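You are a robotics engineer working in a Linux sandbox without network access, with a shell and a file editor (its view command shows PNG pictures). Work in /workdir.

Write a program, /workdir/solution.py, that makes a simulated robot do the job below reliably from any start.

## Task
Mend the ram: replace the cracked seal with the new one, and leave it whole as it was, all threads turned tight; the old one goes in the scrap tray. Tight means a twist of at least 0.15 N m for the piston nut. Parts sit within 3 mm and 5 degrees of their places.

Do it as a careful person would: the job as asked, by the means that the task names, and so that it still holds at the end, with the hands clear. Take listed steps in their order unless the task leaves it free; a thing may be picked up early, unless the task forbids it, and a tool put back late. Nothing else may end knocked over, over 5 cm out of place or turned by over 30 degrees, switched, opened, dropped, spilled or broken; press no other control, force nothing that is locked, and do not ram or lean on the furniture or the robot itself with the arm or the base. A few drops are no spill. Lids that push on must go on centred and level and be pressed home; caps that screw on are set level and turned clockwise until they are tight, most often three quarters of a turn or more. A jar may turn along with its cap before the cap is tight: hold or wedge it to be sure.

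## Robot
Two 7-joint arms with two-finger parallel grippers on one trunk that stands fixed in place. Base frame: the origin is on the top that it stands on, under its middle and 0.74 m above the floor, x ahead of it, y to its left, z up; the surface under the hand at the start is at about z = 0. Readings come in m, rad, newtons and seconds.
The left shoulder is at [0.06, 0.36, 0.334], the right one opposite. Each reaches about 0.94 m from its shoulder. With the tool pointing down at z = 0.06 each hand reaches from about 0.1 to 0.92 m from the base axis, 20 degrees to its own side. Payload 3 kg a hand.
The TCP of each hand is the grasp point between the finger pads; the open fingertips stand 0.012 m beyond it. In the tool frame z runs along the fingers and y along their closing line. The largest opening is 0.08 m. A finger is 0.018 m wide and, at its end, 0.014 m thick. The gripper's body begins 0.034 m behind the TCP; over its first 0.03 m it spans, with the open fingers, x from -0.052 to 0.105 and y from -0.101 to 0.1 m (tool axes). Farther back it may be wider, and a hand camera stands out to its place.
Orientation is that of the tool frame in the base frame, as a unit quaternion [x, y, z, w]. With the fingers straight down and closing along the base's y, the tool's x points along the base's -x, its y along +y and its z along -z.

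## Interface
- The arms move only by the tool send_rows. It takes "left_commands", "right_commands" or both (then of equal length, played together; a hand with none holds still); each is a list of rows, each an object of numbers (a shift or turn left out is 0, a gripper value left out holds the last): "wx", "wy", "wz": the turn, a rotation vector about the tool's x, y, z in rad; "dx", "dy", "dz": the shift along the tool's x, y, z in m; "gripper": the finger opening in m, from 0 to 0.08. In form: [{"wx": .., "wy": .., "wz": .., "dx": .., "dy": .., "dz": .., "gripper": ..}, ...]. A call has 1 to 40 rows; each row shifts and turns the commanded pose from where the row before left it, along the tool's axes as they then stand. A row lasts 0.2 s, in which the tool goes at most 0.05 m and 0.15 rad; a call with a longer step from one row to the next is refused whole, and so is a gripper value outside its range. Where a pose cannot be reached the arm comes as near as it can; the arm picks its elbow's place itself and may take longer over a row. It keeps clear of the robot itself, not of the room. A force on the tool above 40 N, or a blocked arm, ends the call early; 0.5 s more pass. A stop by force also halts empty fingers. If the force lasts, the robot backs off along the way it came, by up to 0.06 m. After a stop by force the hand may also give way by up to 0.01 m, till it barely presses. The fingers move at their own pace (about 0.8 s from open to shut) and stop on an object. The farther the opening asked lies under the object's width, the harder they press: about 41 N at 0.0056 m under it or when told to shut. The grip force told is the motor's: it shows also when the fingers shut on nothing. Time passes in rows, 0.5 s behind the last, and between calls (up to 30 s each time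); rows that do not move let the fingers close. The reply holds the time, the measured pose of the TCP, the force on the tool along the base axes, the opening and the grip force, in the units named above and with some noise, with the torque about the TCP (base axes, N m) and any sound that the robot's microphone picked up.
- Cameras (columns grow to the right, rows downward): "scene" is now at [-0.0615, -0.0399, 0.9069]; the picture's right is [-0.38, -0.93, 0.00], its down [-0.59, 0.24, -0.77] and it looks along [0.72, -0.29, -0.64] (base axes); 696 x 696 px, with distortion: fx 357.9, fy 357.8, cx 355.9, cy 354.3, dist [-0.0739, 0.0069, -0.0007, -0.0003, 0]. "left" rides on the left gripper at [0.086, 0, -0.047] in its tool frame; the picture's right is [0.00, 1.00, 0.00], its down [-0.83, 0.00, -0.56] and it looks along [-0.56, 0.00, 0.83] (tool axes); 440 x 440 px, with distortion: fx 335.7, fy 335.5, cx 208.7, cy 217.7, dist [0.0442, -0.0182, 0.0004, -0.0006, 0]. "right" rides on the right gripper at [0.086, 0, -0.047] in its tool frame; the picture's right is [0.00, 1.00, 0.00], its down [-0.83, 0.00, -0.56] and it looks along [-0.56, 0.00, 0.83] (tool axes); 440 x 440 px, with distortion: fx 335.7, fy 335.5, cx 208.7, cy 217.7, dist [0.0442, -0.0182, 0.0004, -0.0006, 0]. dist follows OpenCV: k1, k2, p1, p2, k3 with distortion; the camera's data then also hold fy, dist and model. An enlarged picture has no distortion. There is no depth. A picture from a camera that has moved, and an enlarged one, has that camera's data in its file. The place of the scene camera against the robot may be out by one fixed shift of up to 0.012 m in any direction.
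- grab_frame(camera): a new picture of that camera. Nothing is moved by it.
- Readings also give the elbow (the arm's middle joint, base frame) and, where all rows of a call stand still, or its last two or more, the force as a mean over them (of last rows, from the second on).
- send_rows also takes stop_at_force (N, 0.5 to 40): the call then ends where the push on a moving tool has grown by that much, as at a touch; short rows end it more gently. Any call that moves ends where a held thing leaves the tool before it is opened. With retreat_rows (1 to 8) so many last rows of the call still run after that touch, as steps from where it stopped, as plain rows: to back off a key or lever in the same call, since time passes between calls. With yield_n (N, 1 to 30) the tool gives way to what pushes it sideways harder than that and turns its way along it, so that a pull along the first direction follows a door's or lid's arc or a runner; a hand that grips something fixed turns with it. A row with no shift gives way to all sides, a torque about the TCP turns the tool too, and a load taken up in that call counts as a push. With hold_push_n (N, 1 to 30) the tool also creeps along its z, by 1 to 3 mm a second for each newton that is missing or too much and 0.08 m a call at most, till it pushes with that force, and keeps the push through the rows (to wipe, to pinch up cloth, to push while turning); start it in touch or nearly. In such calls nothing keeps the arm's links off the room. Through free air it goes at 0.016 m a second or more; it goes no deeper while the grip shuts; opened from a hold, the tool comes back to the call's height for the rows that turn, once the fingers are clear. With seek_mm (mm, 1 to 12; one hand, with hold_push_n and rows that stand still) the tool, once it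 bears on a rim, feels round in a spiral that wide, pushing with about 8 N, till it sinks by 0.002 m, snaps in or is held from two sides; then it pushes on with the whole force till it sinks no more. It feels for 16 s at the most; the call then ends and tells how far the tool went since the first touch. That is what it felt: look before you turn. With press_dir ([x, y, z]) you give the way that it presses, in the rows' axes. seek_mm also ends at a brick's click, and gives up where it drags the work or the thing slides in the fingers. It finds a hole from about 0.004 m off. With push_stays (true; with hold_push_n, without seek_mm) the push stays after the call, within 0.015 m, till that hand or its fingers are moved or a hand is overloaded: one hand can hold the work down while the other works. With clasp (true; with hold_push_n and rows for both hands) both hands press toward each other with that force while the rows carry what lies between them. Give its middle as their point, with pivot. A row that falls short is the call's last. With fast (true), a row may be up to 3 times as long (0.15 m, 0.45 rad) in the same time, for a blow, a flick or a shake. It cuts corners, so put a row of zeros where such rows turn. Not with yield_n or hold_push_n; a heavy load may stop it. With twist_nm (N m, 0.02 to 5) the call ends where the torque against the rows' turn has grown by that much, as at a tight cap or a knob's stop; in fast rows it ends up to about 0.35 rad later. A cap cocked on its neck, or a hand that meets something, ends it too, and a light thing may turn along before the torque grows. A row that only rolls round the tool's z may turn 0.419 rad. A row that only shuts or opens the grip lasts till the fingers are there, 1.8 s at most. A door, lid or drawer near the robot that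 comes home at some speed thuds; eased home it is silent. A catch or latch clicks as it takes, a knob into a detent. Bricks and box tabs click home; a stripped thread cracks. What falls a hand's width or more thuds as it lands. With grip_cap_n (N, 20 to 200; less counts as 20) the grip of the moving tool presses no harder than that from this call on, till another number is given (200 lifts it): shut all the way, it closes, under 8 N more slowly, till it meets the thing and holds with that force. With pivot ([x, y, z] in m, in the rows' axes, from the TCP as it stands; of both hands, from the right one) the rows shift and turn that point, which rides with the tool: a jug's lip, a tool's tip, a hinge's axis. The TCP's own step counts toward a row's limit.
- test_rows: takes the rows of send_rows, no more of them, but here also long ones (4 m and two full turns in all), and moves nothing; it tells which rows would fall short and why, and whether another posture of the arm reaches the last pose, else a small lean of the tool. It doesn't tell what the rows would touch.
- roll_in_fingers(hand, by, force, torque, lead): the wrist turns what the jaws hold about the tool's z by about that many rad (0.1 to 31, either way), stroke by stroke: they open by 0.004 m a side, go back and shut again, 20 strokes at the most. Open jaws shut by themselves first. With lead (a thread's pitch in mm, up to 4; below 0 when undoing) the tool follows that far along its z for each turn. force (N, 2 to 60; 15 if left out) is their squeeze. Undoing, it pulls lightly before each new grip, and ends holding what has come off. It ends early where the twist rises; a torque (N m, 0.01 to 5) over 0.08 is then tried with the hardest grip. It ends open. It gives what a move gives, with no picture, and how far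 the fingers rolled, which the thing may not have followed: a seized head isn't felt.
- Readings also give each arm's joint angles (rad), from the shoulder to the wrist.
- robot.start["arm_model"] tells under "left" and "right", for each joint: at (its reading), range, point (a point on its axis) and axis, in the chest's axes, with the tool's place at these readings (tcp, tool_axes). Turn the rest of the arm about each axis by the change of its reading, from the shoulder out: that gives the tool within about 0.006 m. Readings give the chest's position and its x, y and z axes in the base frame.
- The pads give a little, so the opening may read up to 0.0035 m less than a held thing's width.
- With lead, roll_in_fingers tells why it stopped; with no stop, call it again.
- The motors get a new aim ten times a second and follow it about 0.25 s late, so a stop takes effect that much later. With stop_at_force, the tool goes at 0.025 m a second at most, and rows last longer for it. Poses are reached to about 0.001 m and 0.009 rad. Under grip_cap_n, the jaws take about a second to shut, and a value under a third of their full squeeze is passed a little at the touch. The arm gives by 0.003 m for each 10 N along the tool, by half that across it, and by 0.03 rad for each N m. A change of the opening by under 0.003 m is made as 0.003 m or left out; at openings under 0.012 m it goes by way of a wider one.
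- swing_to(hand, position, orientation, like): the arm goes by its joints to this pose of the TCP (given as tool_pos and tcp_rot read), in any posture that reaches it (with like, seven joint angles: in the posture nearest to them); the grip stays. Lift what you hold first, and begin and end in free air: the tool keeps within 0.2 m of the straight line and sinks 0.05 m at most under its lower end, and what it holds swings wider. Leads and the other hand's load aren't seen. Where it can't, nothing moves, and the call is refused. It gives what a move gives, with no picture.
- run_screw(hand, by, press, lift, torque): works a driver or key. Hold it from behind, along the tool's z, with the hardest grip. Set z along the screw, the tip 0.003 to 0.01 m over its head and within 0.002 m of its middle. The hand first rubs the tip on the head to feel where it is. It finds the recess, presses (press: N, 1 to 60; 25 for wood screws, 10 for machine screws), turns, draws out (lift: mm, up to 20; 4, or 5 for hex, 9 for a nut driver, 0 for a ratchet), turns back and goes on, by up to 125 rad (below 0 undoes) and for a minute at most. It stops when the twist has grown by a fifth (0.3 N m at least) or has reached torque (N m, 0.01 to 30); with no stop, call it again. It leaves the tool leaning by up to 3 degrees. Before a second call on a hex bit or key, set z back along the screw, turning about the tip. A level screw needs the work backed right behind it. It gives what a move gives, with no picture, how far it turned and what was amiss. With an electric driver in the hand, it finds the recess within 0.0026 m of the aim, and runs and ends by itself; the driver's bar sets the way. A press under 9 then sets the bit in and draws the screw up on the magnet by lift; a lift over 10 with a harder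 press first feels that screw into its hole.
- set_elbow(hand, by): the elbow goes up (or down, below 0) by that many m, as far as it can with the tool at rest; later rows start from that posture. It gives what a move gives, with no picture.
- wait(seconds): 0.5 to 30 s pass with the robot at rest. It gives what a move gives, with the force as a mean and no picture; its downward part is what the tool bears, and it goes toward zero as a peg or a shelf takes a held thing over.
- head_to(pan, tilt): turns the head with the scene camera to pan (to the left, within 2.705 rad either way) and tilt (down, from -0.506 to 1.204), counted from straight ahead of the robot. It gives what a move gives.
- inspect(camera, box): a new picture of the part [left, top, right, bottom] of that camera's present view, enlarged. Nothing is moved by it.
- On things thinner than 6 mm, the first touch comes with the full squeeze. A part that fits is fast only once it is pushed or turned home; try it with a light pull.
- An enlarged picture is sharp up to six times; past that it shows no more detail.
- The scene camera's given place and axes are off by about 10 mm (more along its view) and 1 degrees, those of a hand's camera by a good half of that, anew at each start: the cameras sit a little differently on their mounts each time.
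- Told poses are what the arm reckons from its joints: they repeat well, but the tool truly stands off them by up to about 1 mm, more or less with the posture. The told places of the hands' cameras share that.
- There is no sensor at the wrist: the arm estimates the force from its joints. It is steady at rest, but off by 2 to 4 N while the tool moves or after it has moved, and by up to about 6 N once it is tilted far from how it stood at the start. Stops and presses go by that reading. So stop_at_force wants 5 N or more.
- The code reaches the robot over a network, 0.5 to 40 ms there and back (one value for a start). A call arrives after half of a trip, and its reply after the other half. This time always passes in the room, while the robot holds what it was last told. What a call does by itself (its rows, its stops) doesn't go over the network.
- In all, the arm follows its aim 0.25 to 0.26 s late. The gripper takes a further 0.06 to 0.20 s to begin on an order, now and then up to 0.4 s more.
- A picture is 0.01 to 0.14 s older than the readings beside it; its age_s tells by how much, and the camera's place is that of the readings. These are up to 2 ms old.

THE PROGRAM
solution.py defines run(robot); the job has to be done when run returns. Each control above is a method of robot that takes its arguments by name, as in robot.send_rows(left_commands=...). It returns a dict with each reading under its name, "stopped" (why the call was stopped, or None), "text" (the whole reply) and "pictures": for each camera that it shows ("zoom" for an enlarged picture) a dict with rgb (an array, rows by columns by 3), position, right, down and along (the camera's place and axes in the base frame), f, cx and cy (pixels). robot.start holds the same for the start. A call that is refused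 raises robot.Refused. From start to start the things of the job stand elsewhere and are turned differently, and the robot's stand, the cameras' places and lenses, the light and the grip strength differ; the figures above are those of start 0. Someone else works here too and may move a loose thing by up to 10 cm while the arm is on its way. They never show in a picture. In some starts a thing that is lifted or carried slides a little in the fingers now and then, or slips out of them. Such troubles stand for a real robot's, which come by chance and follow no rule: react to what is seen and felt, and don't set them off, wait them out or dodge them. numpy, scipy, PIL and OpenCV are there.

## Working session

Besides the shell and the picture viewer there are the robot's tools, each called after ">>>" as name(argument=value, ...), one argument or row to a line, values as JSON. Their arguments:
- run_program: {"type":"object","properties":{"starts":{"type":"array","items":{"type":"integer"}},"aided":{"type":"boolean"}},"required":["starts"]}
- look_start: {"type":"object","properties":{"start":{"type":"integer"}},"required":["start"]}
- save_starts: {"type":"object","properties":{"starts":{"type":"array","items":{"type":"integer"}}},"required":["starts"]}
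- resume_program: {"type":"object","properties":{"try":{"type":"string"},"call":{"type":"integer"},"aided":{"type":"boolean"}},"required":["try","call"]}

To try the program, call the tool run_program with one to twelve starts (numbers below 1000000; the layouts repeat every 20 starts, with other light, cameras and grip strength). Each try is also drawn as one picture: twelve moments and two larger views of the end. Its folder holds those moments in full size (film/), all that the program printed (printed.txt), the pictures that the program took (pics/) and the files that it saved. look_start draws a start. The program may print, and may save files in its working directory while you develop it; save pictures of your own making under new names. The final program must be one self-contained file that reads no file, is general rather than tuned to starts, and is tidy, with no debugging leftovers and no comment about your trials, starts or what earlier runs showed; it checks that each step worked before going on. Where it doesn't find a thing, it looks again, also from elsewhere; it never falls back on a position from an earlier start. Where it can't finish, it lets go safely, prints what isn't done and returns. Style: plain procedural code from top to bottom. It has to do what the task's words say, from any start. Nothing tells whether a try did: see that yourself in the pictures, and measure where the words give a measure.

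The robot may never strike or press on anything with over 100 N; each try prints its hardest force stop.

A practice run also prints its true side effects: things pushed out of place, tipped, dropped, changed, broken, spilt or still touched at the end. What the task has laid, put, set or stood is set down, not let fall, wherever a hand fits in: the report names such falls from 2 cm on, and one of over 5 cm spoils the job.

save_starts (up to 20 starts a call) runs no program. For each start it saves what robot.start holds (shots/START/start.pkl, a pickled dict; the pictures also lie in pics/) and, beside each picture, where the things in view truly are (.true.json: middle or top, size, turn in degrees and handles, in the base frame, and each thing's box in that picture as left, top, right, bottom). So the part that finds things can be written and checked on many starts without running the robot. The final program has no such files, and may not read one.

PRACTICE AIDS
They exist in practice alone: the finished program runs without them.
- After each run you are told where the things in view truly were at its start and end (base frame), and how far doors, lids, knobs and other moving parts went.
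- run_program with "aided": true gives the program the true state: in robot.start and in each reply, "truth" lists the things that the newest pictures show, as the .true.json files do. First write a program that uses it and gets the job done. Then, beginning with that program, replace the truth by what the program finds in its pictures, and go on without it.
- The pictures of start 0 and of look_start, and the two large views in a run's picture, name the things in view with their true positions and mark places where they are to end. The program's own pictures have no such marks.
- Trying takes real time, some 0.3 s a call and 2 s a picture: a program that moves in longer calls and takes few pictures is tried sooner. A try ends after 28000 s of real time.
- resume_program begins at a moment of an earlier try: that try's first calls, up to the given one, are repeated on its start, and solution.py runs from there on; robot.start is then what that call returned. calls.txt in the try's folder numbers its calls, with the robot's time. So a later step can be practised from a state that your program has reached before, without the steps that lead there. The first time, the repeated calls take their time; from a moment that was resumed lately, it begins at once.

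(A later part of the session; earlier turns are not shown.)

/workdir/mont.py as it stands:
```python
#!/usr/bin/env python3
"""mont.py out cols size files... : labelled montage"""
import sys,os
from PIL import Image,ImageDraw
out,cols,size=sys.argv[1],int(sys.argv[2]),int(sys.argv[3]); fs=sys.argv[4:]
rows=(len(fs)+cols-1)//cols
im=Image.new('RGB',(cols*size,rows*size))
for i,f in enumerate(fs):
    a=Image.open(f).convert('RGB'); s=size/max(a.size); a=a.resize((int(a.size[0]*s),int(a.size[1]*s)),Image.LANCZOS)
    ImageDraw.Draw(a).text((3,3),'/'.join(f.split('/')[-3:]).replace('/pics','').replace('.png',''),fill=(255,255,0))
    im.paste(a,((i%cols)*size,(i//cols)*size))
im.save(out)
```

View /workdir/v/a.png

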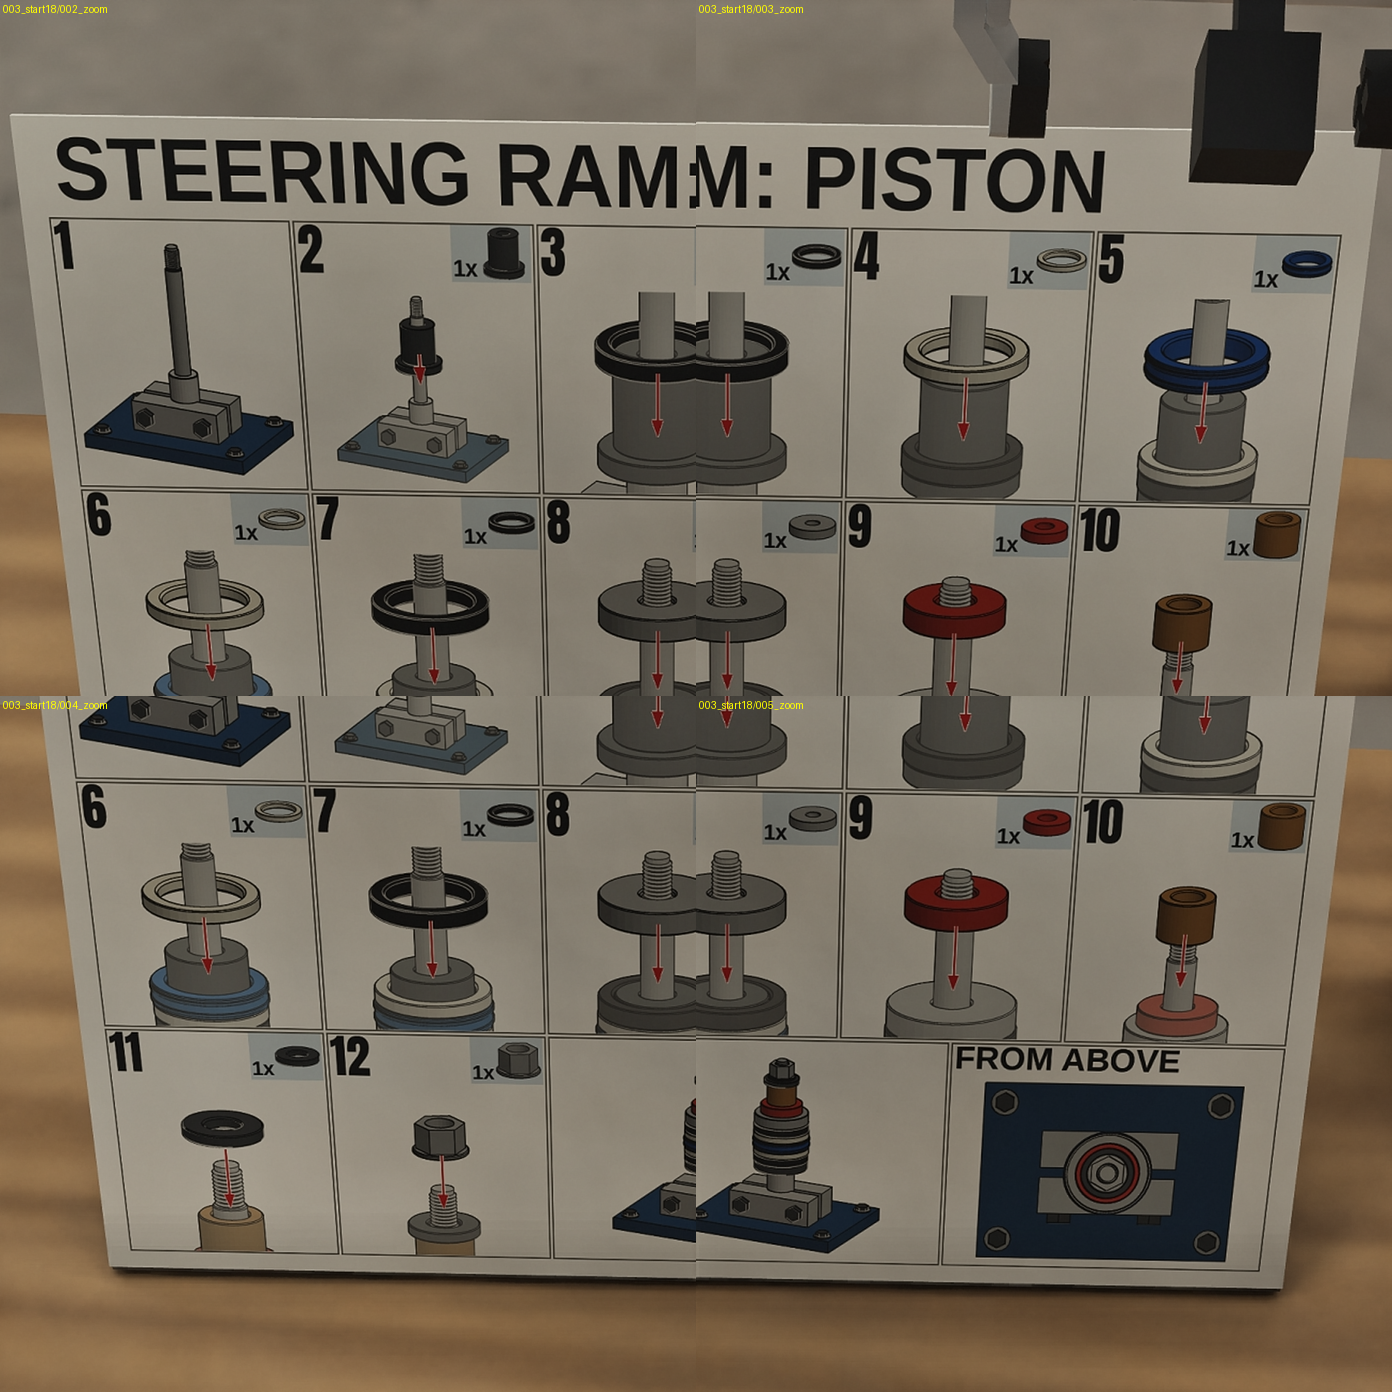

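View /workdir/v/b.png

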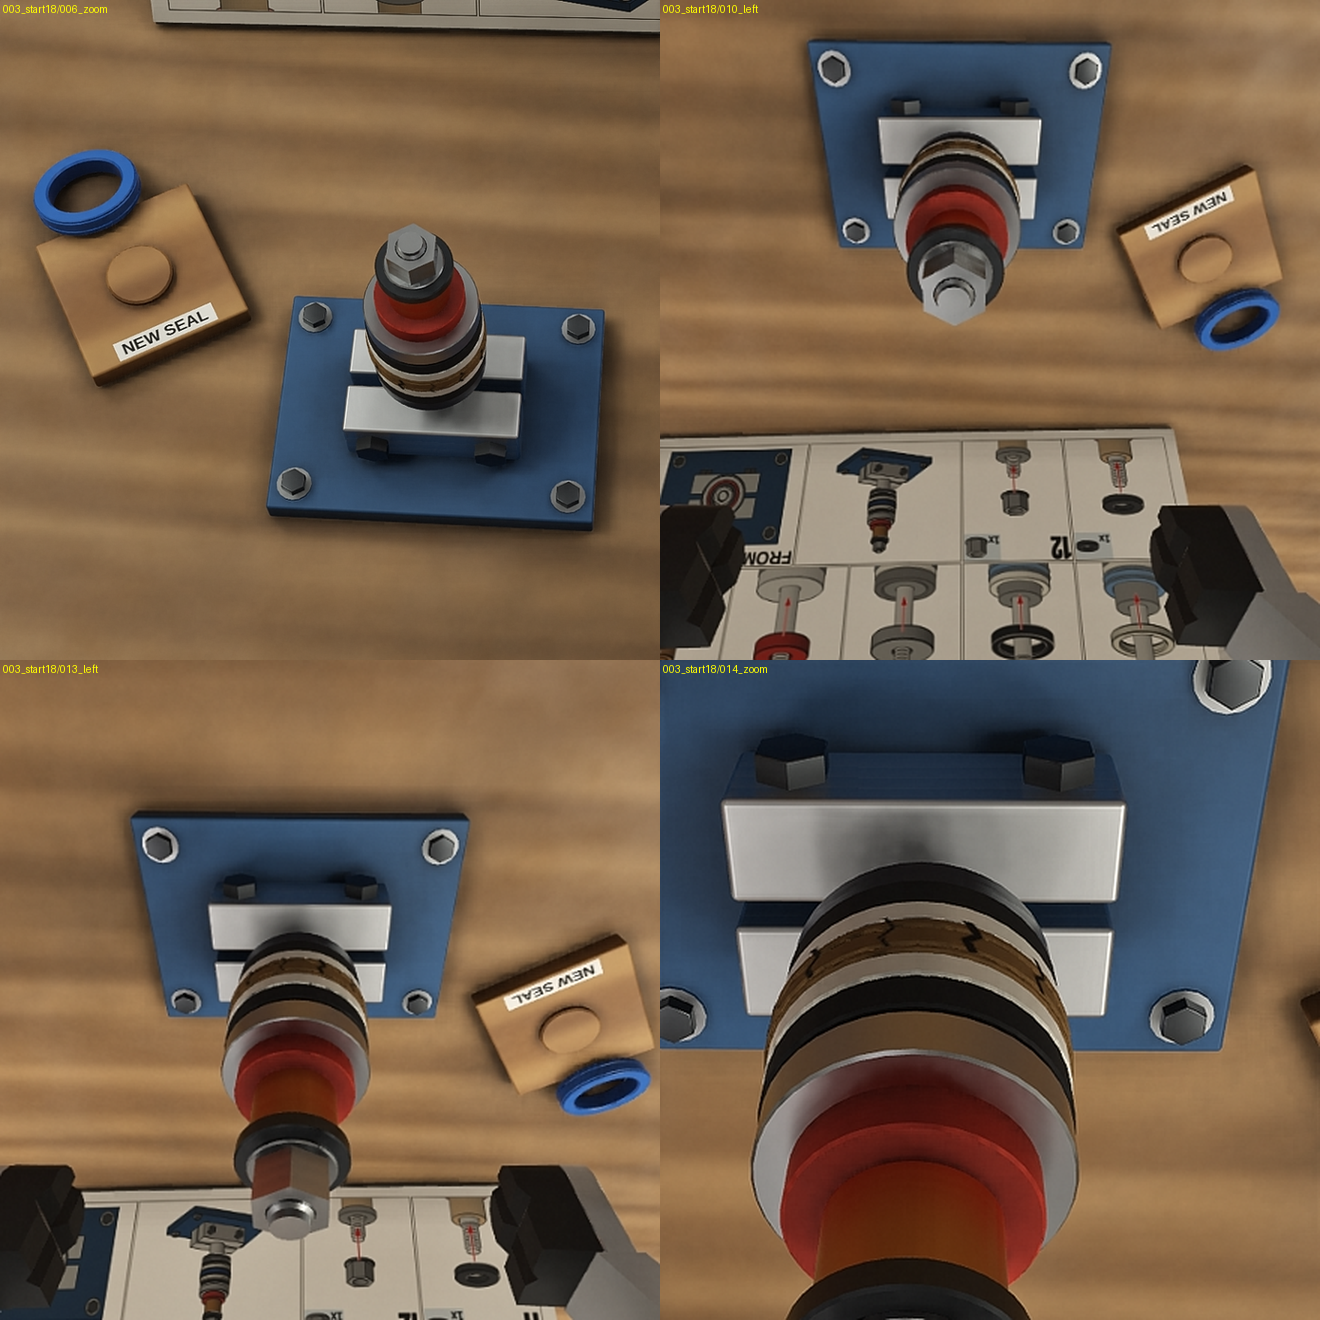

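```bash
mkdir -p /workdir/dev && cd /workdir/dev && cat > lib0.py <<'E'
import numpy as np, cv2, pickle
from scipy.spatial.transform import Rotation as Rot
np.set_printoptions(precision=4, suppress=True, linewidth=200)
S={}
def call(name, **kw):
    r=getattr(S['robot'],name)(**kw)
    if 'left_tool_pos' in r: S['r']=r
    if 'truth' in r: S['truth']=r['truth']
    return r
def init(robot):
    S['robot']=robot; S['r']=robot.start; S['truth']=robot.start.get('truth',[]); S['n']=0
    if 'left_tool_pos' not in robot.start: call('wait',seconds=0.5)
def pose(h):
    return np.array(S['r'][h+'_tool_pos']), Rot.from_quat(S['r'][h+'_tcp_rot']).as_matrix()
def ori(az,tilt=0.0):
    """tool z leans by tilt from straight down toward azimuth az; tool x (camera side) is toward az / up"""
    d=np.array([np.cos(az),np.sin(az),0]); u=np.array([0,0,1.])
    z=d*np.sin(tilt)-u*np.cos(tilt); x=d*np.cos(tilt)+u*np.sin(tilt)
    return np.column_stack([x,np.cross(z,x),z])
def rows_to(p0,R0,p1,R1,step=0.03,turn=0.14):
    w=Rot.from_matrix(R0.T@R1).as_rotvec()
    n=int(max(1,np.ceil(np.linalg.norm(p1-p0)/step),np.ceil(np.linalg.norm(w)/turn)))
    out=[];R=R0
    for i in range(n):
        d=R.T@(p1-p0)/n
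        out.append(dict(dx=d[0],dy=d[1],dz=d[2],wx=w[0]/n,wy=w[1]/n,wz=w[2]/n))
        R=R@Rot.from_rotvec(w/n).as_matrix()
    return [{k:float(v) for k,v in r.items()} for r in out]
def send(h,rows,**kw):
    for i in range(0,len(rows),40):
        r=call('send_rows',**{h+'_commands':rows[i:i+40]},**kw)
        if r['stopped']: break
    return r
def move(h,p,R=None,step=0.03,grip=None,**kw):
    p0,R0=pose(h)
    rows=rows_to(p0,R0,np.array(p,float),R0 if R is None else R,step)
    if grip is not None: rows[0]['gripper']=grip
    return send(h,rows+([] if kw else [{}]),**kw)
def grip(h,w,**kw): return send(h,[{'gripper':w}],**kw)
def extra(r):
    skip=('time','left_','right_','chest','head pan','left joints','right joints')
    return ' | '.join(l for l in r['text'].split('\n') if not l.startswith(skip))
def log(tag,h,names=()):
    r=S['r']; p,R=pose(h)
    print(f"{tag}: t={r['time']} p={p} F={r[h+'_contact_force']} T={r[h+'_wrist_torque']} op={r[h+'_opening']} gf={r[h+'_grasp_force']} q7={r[h+'_joint angles'][6]} stop={r['stopped']} {extra(r)}")
    for t in S['truth']:
        if t['name'] in names: print('     ',t['name'],t.get('centre'),t['yaw'],t.get('tilt'))
def shot(cam,tag='',box=None):
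    r=call('grab_frame',camera=cam) if box is None else call('inspect',camera=cam,box=box)
    pic=list(r['pictures'].values())[0]
    S['n']+=1
    pickle.dump(dict(pic=pic,r={k:v for k,v in S['r'].items() if k!='pictures'},truth=S['truth'],cam=cam),open(f"s{S['n']:03d}_{tag}.pkl",'wb'))
    return pic
def swing(h,p,R,like=None):
    kw={} if like is None else {'like':[float(v) for v in like]}
    return call('swing_to',hand=h,position=[float(v) for v in p],orientation=[float(v) for v in Rot.from_matrix(R).as_quat()],**kw)
E
cat > e1.py <<'E'
def run(robot):
    init(robot); h='right'; N=['piston nut']
    c=np.array([0.55,-0.06,0])
    for az in (np.pi,np.pi*0.5+0.3,np.pi*1.5):
        swing(h,c+[0,0,0.22],ori(az)); call('wait',seconds=0.5); log('view',h); shot(h,'view')
    swing(h,c+[0,0,0.22],ori(np.pi)); 
    move(h,c+[0,0,0.19],ori(np.pi),grip=0.04); log('above',h,N); shot(h,'nut')
    move(h,c+[0,0,0.165],ori(np.pi)); log('at',h,N); shot(h,'nut')
    grip(h,0.0); log('grip',h,N); shot(h,'nut')
    for i in range(4):
        send(h,[{'wz':-0.05}]*2+[{},{}]); log('turn',h,N)
    for i in range(5):
        send(h,[{'wz':-0.2}]*2+[{},{}]); log('turn',h,N)
    shot(h,'nut')
E
cat lib0.py e1.py > ../solution.py
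```

```text
(no output)
```

>>> run_program(
  starts=[0],
  aided=true,
)

```text
start 0: the program ran to its end; ended at 29 s after 26 calls; force stops 0; side effects: ram nut is still touched; picture: runs/004_start0/film.png
truly, at the start (base frame, m): piston body middle [0.55, -0.06, 0.083], turned 0.0 degrees; guide ring middle [0.55, -0.06, 0.072], turned 0.0 degrees; backing ring middle [0.55, -0.06, 0.079], turned 0.0 degrees; new seal middle [0.52, -0.183, 0.005], turned -76.0 degrees; backing ring middle [0.55, -0.06, 0.095], turned 0.0 degrees; guide ring middle [0.55, -0.06, 0.102], turned 0.0 degrees; piston plate middle [0.55, -0.06, 0.112], turned 0.0 degrees; buffer ring middle [0.55, -0.06, 0.121], turned 0.0 degrees; cushion sleeve middle [0.55, -0.06, 0.135], turned 0.0 degrees; thick washer middle [0.55, -0.06, 0.148], turned 0.0 degrees; piston nut middle [0.55, -0.06, 0.157], turned 0.0 degrees; cracked seal middle [0.55, -0.06, 0.087], turned 0.0 degrees; ram scrap top [0.828, -0.108, 0.004], turned 26.0 degrees; leaflet middle [0.569, 0.271, 0.133], turned 18.0 degrees
truly, at the end (base frame, m): piston body middle [0.55, -0.06, 0.083], turned 0.0 degrees; guide ring middle [0.55, -0.06, 0.072], turned 0.0 degrees; backing ring middle [0.55, -0.06, 0.079], turned 0.0 degrees; new seal middle [0.52, -0.183, 0.005], turned -76.0 degrees; backing ring middle [0.55, -0.06, 0.095], turned 0.0 degrees; guide ring middle [0.55, -0.06, 0.102], turned 0.0 degrees; piston plate middle [0.55, -0.06, 0.112], turned 0.0 degrees; buffer ring middle [0.55, -0.06, 0.121], turned 0.0 degrees; cushion sleeve middle [0.55, -0.06, 0.136], turned 0.0 degrees; thick washer middle [0.55, -0.06, 0.148], turned 0.0 degrees; piston nut middle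 [0.55, -0.06, 0.158], turned 138.0 degrees; cracked seal middle [0.55, -0.06, 0.087], turned 0.0 degrees; ram scrap top [0.828, -0.108, 0.004], turned 26.0 degrees; seal block middle [0.293, 0.023, 0.008], turned -35.0 degrees; scrap tray middle [0.828, -0.108, 0.016], turned 26.0 degrees; leaflet middle [0.569, 0.271, 0.133], turned 18.0 degrees
view: t=2.8 p=[ 0.55   -0.0603  0.2201] F=[0.3, -2.1, 0.9] T=[0.24, -0.04, -0.16] op=0.08 gf=0.1 q7=0.552 stop=None 
view: t=6.2 p=[ 0.5499 -0.0599  0.2202] F=[0.9, -0.9, 1.5] T=[-0.1, 0.1, -0.25] op=0.08 gf=0.1 q7=1.546 stop=None 
view: t=11.5 p=[ 0.5501 -0.0596  0.2195] F=[0.5, -1.0, 0.6] T=[-0.18, -0.05, -0.22] op=0.08 gf=0.1 q7=-1.007 stop=None 
above: t=15.0 p=[ 0.5499 -0.0599  0.1902] F=[0.8, -0.6, 2.0] T=[0.05, 0.03, -0.04] op=0.04 gf=0.0 q7=0.304 stop=None 
      piston nut [0.55, -0.06, 0.157] 0.0 0
at: t=16.0 p=[ 0.5508 -0.0603  0.1655] F=[0.7, -1.6, 1.9] T=[0.11, 0.14, -0.19] op=0.04 gf=0.0 q7=0.264 stop=None 
      piston nut [0.55, -0.06, 0.157] 0.0 0
grip: t=17.0 p=[ 0.5499 -0.06    0.1653] F=[-1.1, -1.7, 2.6] T=[-0.01, 0.17, -0.22] op=0.021 gf=40.8 q7=0.265 stop=None 
      piston nut [0.55, -0.06, 0.157] 0.0 0
turn: t=18.4 p=[ 0.5499 -0.06    0.1653] F=[0.8, -3.0, 1.8] T=[0.31, 0.2, -0.17] op=0.021 gf=40.8 q7=0.175 stop=None 
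      piston nut [0.55, -0.06, 0.157] 6.0 0
turn: t=19.7 p=[ 0.5499 -0.06    0.1654] F=[-0.4, -1.6, 0.6] T=[0.08, -0.26, -0.15] op=0.021 gf=41.2 q7=0.086 stop=None 
      piston nut [0.55, -0.06, 0.157] 11.0 0
turn: t=21.1 p=[ 0.5499 -0.06    0.1654] F=[0.4, -1.4, 0.8] T=[0.12, 0.0, 0.02] op=0.021 gf=41.4 q7=0.0 stop=None 
      piston nut [0.55, -0.06, 0.157] 17.0 0
turn: t=22.4 p=[ 0.5499 -0.06    0.1654] F=[0.1, -1.3, 1.0] T=[0.11, 0.04, -0.12] op=0.021 gf=40.8 q7=-0.11 stop=None 
      piston nut [0.55, -0.06, 0.158] 23.0 0
turn: t=23.8 p=[ 0.5499 -0.0599  0.1655] F=[0.0, -1.4, 0.3] T=[0.15, -0.13, 0.06] op=0.021 gf=41.0 q7=-0.469 stop=None 
      piston nut [0.55, -0.06, 0.158] 46.0 0
turn: t=25.1 p=[ 0.5498 -0.0599  0.1657] F=[1.7, -1.8, 1.0] T=[0.18, 0.1, -0.03] op=0.021 gf=40.5 q7=-0.838 stop=None 
      piston nut [0.55, -0.06, 0.158] 69.0 0
turn: t=26.5 p=[ 0.5498 -0.0599  0.1658] F=[-1.4, -1.5, 5.1] T=[0.12, -0.21, -0.13] op=0.021 gf=41.4 q7=-1.222 stop=None 
      piston nut [0.55, -0.06, 0.158] 92.0 0
turn: t=27.8 p=[ 0.5497 -0.0601  0.1658] F=[-1.4, -1.5, 3.1] T=[0.02, -0.11, -0.21] op=0.021 gf=41.1 q7=-1.592 stop=None 
      piston nut [0.55, -0.06, 0.158] 115.0 0
turn: t=29.2 p=[ 0.5496 -0.0601  0.1659] F=[-0.5, -1.6, 2.5] T=[0.07, 0.01, -0.12] op=0.021 gf=40.5 q7=-1.967 stop=None 
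      piston nut [0.55, -0.06, 0.158] 138.0 0
```

```bash
cd /workdir; ls runs/004_start0 runs/004_start0/pics | tr '\n' ' '; cat runs/004_start0/calls.txt | tr '\n' ';'; ./mont.py v/a.png 4 350 $(ls runs/004_start0/pics/*right.png | tail -7) runs/004_start0/film/11*
```

```text
runs/004_start0: calls.txt film film.png pics printed.txt s001_view.pkl s002_view.pkl s003_view.pkl s004_nut.pkl s005_nut.pkl s006_nut.pkl s007_nut.pkl solution.py  runs/004_start0/pics: 000_left.json 000_left.png 000_right.json 000_right.png 000_scene.json 000_scene.png 003_right.json 003_right.png 007_right.json 007_right.png 011_right.json 011_right.png 014_right.json 014_right.png 017_right.json 017_right.png 019_right.json 019_right.png 031_right.json 031_right.png 1 1.7 s swing_to;2 2.8 s wait;3 2.8 s grab_frame;4 5.2 s swing_to;5 6.2 s wait;6 6.2 s grab_frame;7 10.4 s swing_to;8 11.5 s wait;9 11.5 s grab_frame;10 14.1 s swing_to;11 15.0 s send_rows;12 15.1 s grab_frame;13 16.0 s send_rows;14 16.0 s grab_frame;15 17.0 s send_rows;16 17.0 s grab_frame;17 18.4 s send_rows;18 19.7 s send_rows;19 21.1 s send_rows;20 22.4 s send_rows;21 23.8 s send_rows;22 25.1 s send_rows;23 26.5 s send_rows;24 27.8 s send_rows;25 29.2 s send_rows;26 29.2 s grab_frame;
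```

View /workdir/v/a.png

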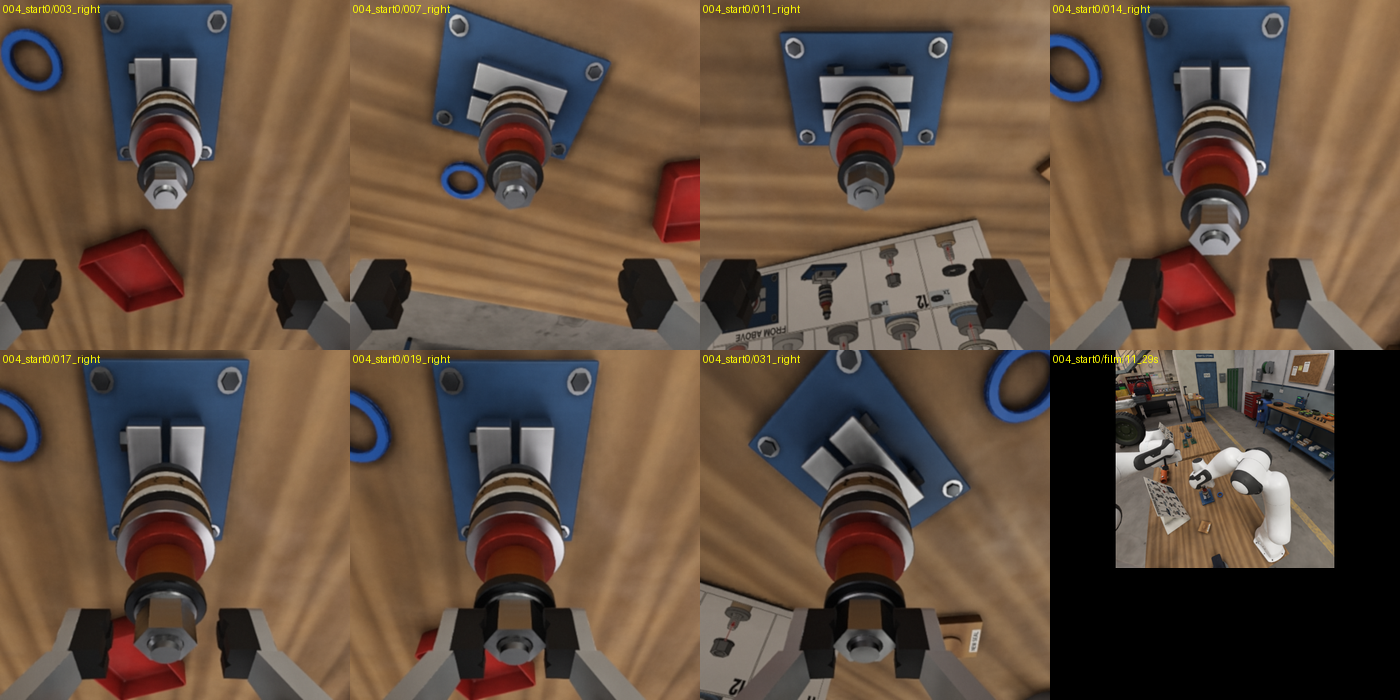

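```bash
cd /workdir/dev && cat > e1.py <<'E'
def run(robot):
    init(robot); h='right'; N=['piston nut','thick washer']
    c=np.array([0.55,-0.06,0])
    az0=np.pi-np.pi/2
    move(h,c+[0,0,0.19],ori(az0),grip=0.032); log('above',h,N); shot(h,'nut')
    z=0.1655; pitch=0.002
    for k in range(9):
        move(h,c+[0,0,z],ori(az0)); move(h,c+[0,0,z],ori(az0)); 
        grip(h,0.0); log('grip',h,N)
        a=4*np.pi/3
        send(h,[{'wz':-a/12,'dz':-pitch*a/12/2/np.pi}]*12+[{},{},{}]); log('turn',h,N)
        z=pose(h)[0][2]
        send(h,[{'dz':-0.002},{},{},{}]); log('pull',h,N)
        free=pose(h)[0][2]-z>0.0016
        send(h,[{'dz':0.002},{}]); 
        if k%2==1 or free: shot(h,'nut')
        if free: break
        grip(h,0.032)
        send(h,[{'wz':a/12}]*12+[{}])
    send(h,[{'dz':-0.004},{},{},{}]); log('pull',h,N)
E
cat lib0.py e1.py > ../solution.py
```

```text
(no output)
```

>>> resume_program(
  try="004_start0",
  call=11,
  aided=true,
)

```text
start 0: the program ran to its end; ended at 136 s after 79 calls; force stops 0; side effects: none; picture: runs/005_start0/film.png
truly, at the start (base frame, m): piston body middle [0.55, -0.06, 0.083], turned 0.0 degrees; guide ring middle [0.55, -0.06, 0.072], turned 0.0 degrees; backing ring middle [0.55, -0.06, 0.079], turned 0.0 degrees; new seal middle [0.52, -0.183, 0.005], turned -76.0 degrees; backing ring middle [0.55, -0.06, 0.095], turned 0.0 degrees; guide ring middle [0.55, -0.06, 0.102], turned 0.0 degrees; piston plate middle [0.55, -0.06, 0.112], turned 0.0 degrees; buffer ring middle [0.55, -0.06, 0.121], turned 0.0 degrees; cushion sleeve middle [0.55, -0.06, 0.135], turned 0.0 degrees; thick washer middle [0.55, -0.06, 0.148], turned 0.0 degrees; piston nut middle [0.55, -0.06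, 0.157], turned 0.0 degrees; cracked seal middle [0.55, -0.06, 0.087], turned 0.0 degrees; ram scrap top [0.828, -0.108, 0.004], turned 26.0 degrees; leaflet middle [0.569, 0.271, 0.133], turned 18.0 degrees
truly, at the end (base frame, m): piston body middle [0.55, -0.06, 0.083], turned 0.0 degrees; guide ring middle [0.55, -0.06, 0.072], turned 0.0 degrees; backing ring middle [0.55, -0.06, 0.079], turned 0.0 degrees; new seal middle [0.52, -0.183, 0.005], turned -76.0 degrees; backing ring middle [0.55, -0.06, 0.095], turned 0.0 degrees; guide ring middle [0.55, -0.06, 0.102], turned 0.0 degrees; piston plate middle [0.55, -0.06, 0.112], turned 0.0 degrees; buffer ring middle [0.55, -0.06, 0.121], turned 0.0 degrees; cushion sleeve middle [0.55, -0.06, 0.136], turned 0.0 degrees; thick washer middle [0.55, -0.06, 0.148], turned 0.0 degrees; piston nut middle [0.55, -0.06, 0.168], turned 0.0 degrees; cracked seal middle [0.55, -0.06, 0.087], turned 0.0 degrees; ram scrap top [0.828, -0.108, 0.004], turned 26.0 degrees; seal block middle [0.293, 0.023, 0.008], turned -35.0 degrees; scrap tray middle [0.828, -0.108, 0.016], turned 26.0 degrees; leaflet middle [0.569, 0.271, 0.133], turned 18.0 degrees
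.21, -0.26, -0.37] op=0.0184 gf=41.2 q7=-2.169 stop=None 
      thick washer [0.55, -0.06, 0.148] 0.0 0
      piston nut [0.55, -0.06, 0.164] 0.0 0
pull: t=90.8 p=[ 0.5498 -0.0601  0.1728] F=[0.7, -2.0, -2.6] T=[0.21, -0.26, -0.37] op=0.0184 gf=40.7 q7=-2.169 stop=None 
      thick washer [0.55, -0.06, 0.148] 0.0 0
      piston nut [0.55, -0.06, 0.164] 0.0 0
grip: t=98.9 p=[ 0.55   -0.0598  0.1725] F=[-2.1, -1.4, 2.1] T=[0.16, 0.03, -0.15] op=0.0184 gf=40.8 q7=1.73 stop=None 
      thick washer [0.55, -0.06, 0.148] 0.0 0
      piston nut [0.55, -0.06, 0.164] 0.0 0
turn: t=102.4 p=[ 0.5501 -0.0602  0.1737] F=[-3.1, -1.2, 2.7] T=[0.11, -0.01, -0.26] op=0.0184 gf=40.7 q7=-2.164 stop=None 
      thick washer [0.55, -0.06, 0.148] 0.0 0
      piston nut [0.55, -0.06, 0.166] -120.0 0
pull: t=103.8 p=[ 0.5501 -0.0602  0.1737] F=[-1.6, 0.0, -1.9] T=[0.15, -0.03, -0.25] op=0.0184 gf=40.6 q7=-2.162 stop=None 
      thick washer [0.55, -0.06, 0.148] 0.0 0
      piston nut [0.55, -0.06, 0.166] -120.0 0
grip: t=111.9 p=[ 0.5497 -0.0606  0.1732] F=[-1.5, -2.1, 0.3] T=[0.22, -0.01, -0.27] op=0.0184 gf=41.2 q7=1.724 stop=None 
      thick washer [0.55, -0.06, 0.148] 0.0 0
      piston nut [0.55, -0.06, 0.166] -120.0 0
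turn: t=115.4 p=[ 0.5494 -0.0597  0.1746] F=[-2.0, -0.3, 1.4] T=[0.16, 0.1, -0.31] op=0.0184 gf=41.1 q7=-2.168 stop=None 
      thick washer [0.55, -0.06, 0.148] 0.0 0
      piston nut [0.55, -0.06, 0.167] 121.0 0
pull: t=116.8 p=[ 0.5494 -0.0597  0.1746] F=[-0.9, 0.8, -3.1] T=[0.17, 0.08, -0.3] op=0.0184 gf=41.1 q7=-2.166 stop=None 
      thick washer [0.55, -0.06, 0.148] 0.0 0
      piston nut [0.55, -0.06, 0.167] 120.0 0
grip: t=124.7 p=[ 0.5497 -0.0593  0.1752] F=[1.2, -1.4, 1.9] T=[0.22, -0.08, -0.14] op=0.0184 gf=41.1 q7=1.744 stop=None 
      thick washer [0.55, -0.06, 0.148] 0.0 0
      piston nut [0.55, -0.06, 0.167] 120.0 0
turn: t=128.2 p=[ 0.5504 -0.0606  0.1764] F=[1.0, -4.4, 0.2] T=[-0.01, -0.07, -0.22] op=0.0184 gf=40.9 q7=-2.161 stop=None 
      thick washer [0.55, -0.06, 0.148] 0.0 0
      piston nut [0.55, -0.06, 0.168] 0.0 0
pull: t=129.6 p=[ 0.5503 -0.0606  0.1764] F=[4.5, -1.0, -4.8] T=[0.01, -0.1, -0.23] op=0.0184 gf=40.7 q7=-2.161 stop=None 
      thick washer [0.55, -0.06, 0.148] 0.0 0
      piston nut [0.55, -0.06, 0.168] 0.0 0
pull: t=136.0 p=[ 0.55   -0.0592  0.1802] F=[0.9, -1.0, 0.3] T=[0.14, -0.04, -0.3] op=0.0323 gf=0.1 q7=1.749 stop=None 
      thick washer [0.55, -0.06, 0.148] 0.0 0
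      piston nut [0.55, -0.06, 0.168] 0.0 0
```

```bash
cd /workdir; grep -v washer runs/005_start0/printed.txt | head -34 | cut -c1-150; tail -14 runs/005_start0/calls.txt | tr '\n' ';'
```

```text
above: t=18.1 p=[ 0.5499 -0.0596  0.1902] F=[0.5, -2.5, -0.1] T=[0.45, -0.1, -0.03] op=0.032 gf=0.0 q7=1.719 stop=None 
      piston nut [0.55, -0.06, 0.157] 0.0 0
grip: t=21.2 p=[ 0.5499 -0.0594  0.1656] F=[-0.2, -2.7, -0.6] T=[0.29, -0.12, -0.23] op=0.0184 gf=40.8 q7=1.698 stop=None 
      piston nut [0.55, -0.06, 0.157] 0.0 0
turn: t=24.8 p=[ 0.5504 -0.0602  0.1668] F=[0.1, -4.4, 0.7] T=[-0.23, -0.36, -0.19] op=0.0184 gf=41.2 q7=-2.169 stop=None 
      piston nut [0.55, -0.06, 0.159] -120.0 0
pull: t=26.1 p=[ 0.5504 -0.0602  0.1668] F=[1.9, -3.4, -3.6] T=[-0.2, -0.38, -0.17] op=0.0184 gf=41.3 q7=-2.169 stop=None 
      piston nut [0.55, -0.06, 0.159] -120.0 0
grip: t=34.0 p=[ 0.55   -0.0603  0.1674] F=[-1.4, -1.0, 1.8] T=[0.12, 0.14, -0.2] op=0.0182 gf=40.8 q7=1.702 stop=None 
      piston nut [0.55, -0.06, 0.159] -120.0 0
turn: t=37.6 p=[ 0.5498 -0.0601  0.1685] F=[-3.3, -0.4, 1.3] T=[0.12, -0.22, -0.36] op=0.0182 gf=41.3 q7=-2.175 stop=None 
      piston nut [0.55, -0.06, 0.16] 121.0 0
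pull: t=38.9 p=[ 0.5498 -0.0601  0.1685] F=[-2.0, 0.7, -3.5] T=[0.16, -0.24, -0.33] op=0.0182 gf=41.4 q7=-2.173 stop=None 
      piston nut [0.55, -0.06, 0.16] 121.0 0
grip: t=47.2 p=[ 0.55   -0.0601  0.1681] F=[-0.5, -2.0, 0.5] T=[0.21, 0.32, -0.26] op=0.0184 gf=40.9 q7=1.702 stop=None 
      piston nut [0.55, -0.06, 0.16] 120.0 0
turn: t=50.8 p=[ 0.5496 -0.0599  0.1693] F=[0.2, -1.1, 0.2] T=[0.14, -0.21, -0.05] op=0.0184 gf=41.1 q7=-2.161 stop=None 
      piston nut [0.55, -0.06, 0.161] 0.0 0
pull: t=52.1 p=[ 0.5496 -0.0599  0.1693] F=[1.1, -0.5, -5.9] T=[0.15, -0.21, -0.05] op=0.0184 gf=41.7 q7=-2.159 stop=None 
      piston nut [0.55, -0.06, 0.161] 0.0 0
grip: t=60.0 p=[ 0.5498 -0.0596  0.1693] F=[0.1, -1.4, 0.1] T=[0.22, -0.16, -0.21] op=0.0184 gf=40.6 q7=1.707 stop=None 
      piston nut [0.55, -0.06, 0.161] 0.0 0
turn: t=63.6 p=[ 0.5501 -0.0603  0.1704] F=[2.4, -2.7, -0.5] T=[0.38, -0.14, -0.29] op=0.0184 gf=41.1 q7=-2.168 stop=None 
      piston nut [0.55, -0.06, 0.162] -119.0 0
pull: t=64.9 p=[ 0.5501 -0.0603  0.1705] F=[0.4, -1.5, -5.8] T=[0.41, -0.18, -0.26] op=0.0184 gf=40.5 q7=-2.164 stop=None 
      piston nut [0.55, -0.06, 0.162] -120.0 0
grip: t=73.1 p=[ 0.5497 -0.0597  0.1695] F=[2.4, -1.0, 1.0] T=[0.28, -0.07, -0.29] op=0.0184 gf=40.9 q7=1.707 stop=None 
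      piston nut [0.55, -0.06, 0.162] -120.0 0
turn: t=76.6 p=[ 0.55   -0.0601  0.1709] F=[4.3, -1.4, 0.9] T=[-0.06, -0.03, -0.26] op=0.0184 gf=41.1 q7=-2.164 stop=None 
      piston nut [0.55, -0.06, 0.163] 120.0 0
pull: t=78.0 p=[ 0.55   -0.0601  0.171 ] F=[5.9, -0.3, -2.4] T=[-0.04, -0.08, -0.26] op=0.0184 gf=41.5 q7=-2.164 stop=None 
      piston nut [0.55, -0.06, 0.163] 120.0 0
grip: t=85.8 p=[ 0.5501 -0.06    0.1717] F=[-1.3, -1.3, 1.0] T=[0.03, -0.12, -0.25] op=0.0184 gf=41.2 q7=1.71 stop=None 
      piston nut [0.55, -0.06, 0.163] 120.0 0
77 116.8 s send_rows;78 117.7 s send_rows;79 117.8 s grab_frame;80 118.7 s send_rows;81 121.8 s send_rows;82 122.8 s send_rows;83 123.7 s send_rows;84 124.7 s send_rows;85 128.2 s send_rows;86 129.6 s send_rows;87 130.5 s send_rows;88 131.5 s send_rows;89 134.6 s send_rows;90 136.0 s send_rows;
```

```bash
cd /workdir/dev && cat > e1.py <<'E'
def run(robot):
    init(robot); h='right'; N=['piston nut']
    c=np.array([0.55,-0.06,0])
    az0=np.pi-np.pi/2
    z=0.1760; pitch=0.00175
    free=False
    for k in range(6):
        move(h,c+[0,0,z],ori(az0)); move(h,c+[0,0,z],ori(az0)); 
        grip(h,0.0); log('grip',h,N)
        a=4*np.pi/3
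        for j in range(4):
            send(h,[{'wz':-a/12,'dz':-pitch*a/12/2/np.pi}]*3+[{}])
            z=pose(h)[0][2]
            send(h,[{'dz':-0.003},{},{}]); log('pull',h,N)
            free=pose(h)[0][2]-z>0.002
            if free: break
            send(h,[{'dz':0.003},{}]); 
        if free: break
        grip(h,0.032)
        send(h,[{'wz':a/12}]*12+[{}])
    shot(h,'free')
    p=pose(h)[0]
    move(h,p+[0,0,0.015]); log('up',h,N); shot(h,'up')
    move(h,p+[0,0,0.03],ori(np.pi)); log('up',h,N); shot(h,'up')
    move(h,[0.66,-0.25,0.2]); move(h,[0.66,-0.25,0.03]); log('low',h,N)
    move(h,[0.66,-0.25,0.005],step=0.002,stop_at_force=6); log('touch',h,N)
    call('wait',seconds=0.5); log('wait',h,N)
    grip(h,0.04); log('open',h,N)
    move(h,[0.66,-0.25,0.06]); log('up',h,N); shot(h,'nutlaid')
    move(h,[0.66,-0.25,0.2]); move(h,c+[0,0,0.2]); shot(h,'rod')
E
cat lib0.py e1.py > ../solution.py
```

```text
(no output)
```

>>> resume_program(
  try="005_start0",
  call=90,
  aided=true,
)

```text
start 0: the program ran to its end; ended at 158 s after 20 calls; force stops 0; side effects: none; picture: runs/006_start0/film.png
truly, at the start (base frame, m): piston body middle [0.55, -0.06, 0.083], turned 0.0 degrees; guide ring middle [0.55, -0.06, 0.072], turned 0.0 degrees; backing ring middle [0.55, -0.06, 0.079], turned 0.0 degrees; new seal middle [0.52, -0.183, 0.005], turned -76.0 degrees; backing ring middle [0.55, -0.06, 0.095], turned 0.0 degrees; guide ring middle [0.55, -0.06, 0.102], turned 0.0 degrees; piston plate middle [0.55, -0.06, 0.112], turned 0.0 degrees; buffer ring middle [0.55, -0.06, 0.121], turned 0.0 degrees; cushion sleeve middle [0.55, -0.06, 0.135], turned 0.0 degrees; thick washer middle [0.55, -0.06, 0.148], turned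 0.0 degrees; piston nut middle [0.55, -0.06, 0.157], turned 0.0 degrees; cracked seal middle [0.55, -0.06, 0.087], turned 0.0 degrees; ram scrap top [0.828, -0.108, 0.004], turned 26.0 degrees; leaflet middle [0.569, 0.271, 0.133], turned 18.0 degrees
truly, at the end (base frame, m): piston body middle [0.55, -0.06, 0.083], turned 0.0 degrees; guide ring middle [0.55, -0.06, 0.072], turned 0.0 degrees; backing ring middle [0.55, -0.06, 0.079], turned 0.0 degrees; new seal middle [0.52, -0.183, 0.005], turned -76.0 degrees; backing ring middle [0.55, -0.06, 0.095], turned 0.0 degrees; guide ring middle [0.55, -0.06, 0.102], turned 0.0 degrees; piston plate middle [0.55, -0.06, 0.112], turned 0.0 degrees; buffer ring middle [0.55, -0.06, 0.121], turned 0.0 degrees; cushion sleeve middle [0.55, -0.06, 0.136], turned 0.0 degrees; thick washer middle [0.55, -0.06, 0.148], turned 0.0 degrees; piston nut middle [0.66, -0.25, 0.007], turned 90.0 degrees; cracked seal middle [0.55, -0.06, 0.087], turned 0.0 degrees; ram scrap top [0.828, -0.108, 0.004], turned 26.0 degrees; seal block middle [0.293, 0.023, 0.008], turned -35.0 degrees; scrap tray middle [0.828, -0.108, 0.016], turned 26.0 degrees; leaflet middle [0.569, 0.271, 0.133], turned 18.0 degrees
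grip: t=138.8 p=[ 0.5498 -0.0603  0.1758] F=[1.4, -1.3, 1.2] T=[-0.01, 0.16, -0.11] op=0.0184 gf=40.8 q7=1.745 stop=None 
      piston nut [0.55, -0.06, 0.168] 0.0 0
pull: t=141.3 p=[ 0.5498 -0.0597  0.1797] F=[-0.7, -1.4, 0.4] T=[0.09, -0.03, -0.44] op=0.0184 gf=41.2 q7=0.803 stop=None 
      piston nut [0.55, -0.06, 0.172] 60.0 0
up: t=142.3 p=[ 0.5497 -0.06    0.1948] F=[-0.6, -1.4, -0.2] T=[0.18, -0.08, -0.37] op=0.0184 gf=41.5 q7=0.826 stop=None 
      piston nut [0.55, -0.06, 0.187] 60.0 0
up: t=143.9 p=[ 0.5501 -0.0592  0.2094] F=[0.0, -0.8, 0.7] T=[0.2, -0.11, -0.16] op=0.0184 gf=41.0 q7=0.36 stop=None 
      piston nut [0.55, -0.059, 0.201] 90.0 0
low: t=148.2 p=[ 0.6602 -0.2508  0.0302] F=[-0.1, -0.2, 1.3] T=[-0.04, 0.0, -0.27] op=0.0184 gf=40.6 q7=-0.244 stop=None 
      piston nut [0.66, -0.251, 0.022] 90.0 0
touch: t=151.1 p=[ 0.6604 -0.2501  0.0149] F=[0.3, -1.6, 1.0] T=[0.17, -0.08, -0.04] op=0.0184 gf=40.5 q7=-0.25 stop=stopped in row 12 (right hand): the force on the tool changed by as much as was asked; the commanded pose now lies on the row's line, as far along as the tool got stopped in row 12 (right hand): the force on the tool changed by as much as was asked; the commanded pose now lies on the row's line, as far along as the tool got
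      piston nut [0.66, -0.25, 0.007] 90.0 0
wait: t=152.1 p=[ 0.6604 -0.2501  0.0149] F=[0.3, -1.7, 0.7] T=[0.2, -0.1, -0.06] op=0.0184 gf=41.0 q7=-0.25 stop=None 
      piston nut [0.66, -0.25, 0.007] 90.0 0
open: t=153.1 p=[ 0.6604 -0.2502  0.0148] F=[0.5, -1.6, 0.6] T=[0.18, -0.09, -0.05] op=0.0403 gf=0.0 q7=-0.25 stop=None 
      piston nut [0.66, -0.25, 0.007] 90.0 0
up: t=154.2 p=[ 0.6594 -0.2493  0.0603] F=[0.2, -0.9, 1.2] T=[0.19, -0.04, -0.15] op=0.0403 gf=0.1 q7=-0.211 stop=None 
      piston nut [0.66, -0.25, 0.007] 90.0 0
```

```bash
cd /workdir; tail -3 runs/006_start0/calls.txt; ./mont.py v/a.png 3 440 $(ls runs/006_start0/pics/*right.png | tail -5) 
```

```text
108 156.0 s send_rows
109 158.4 s send_rows
110 158.4 s grab_frame
```

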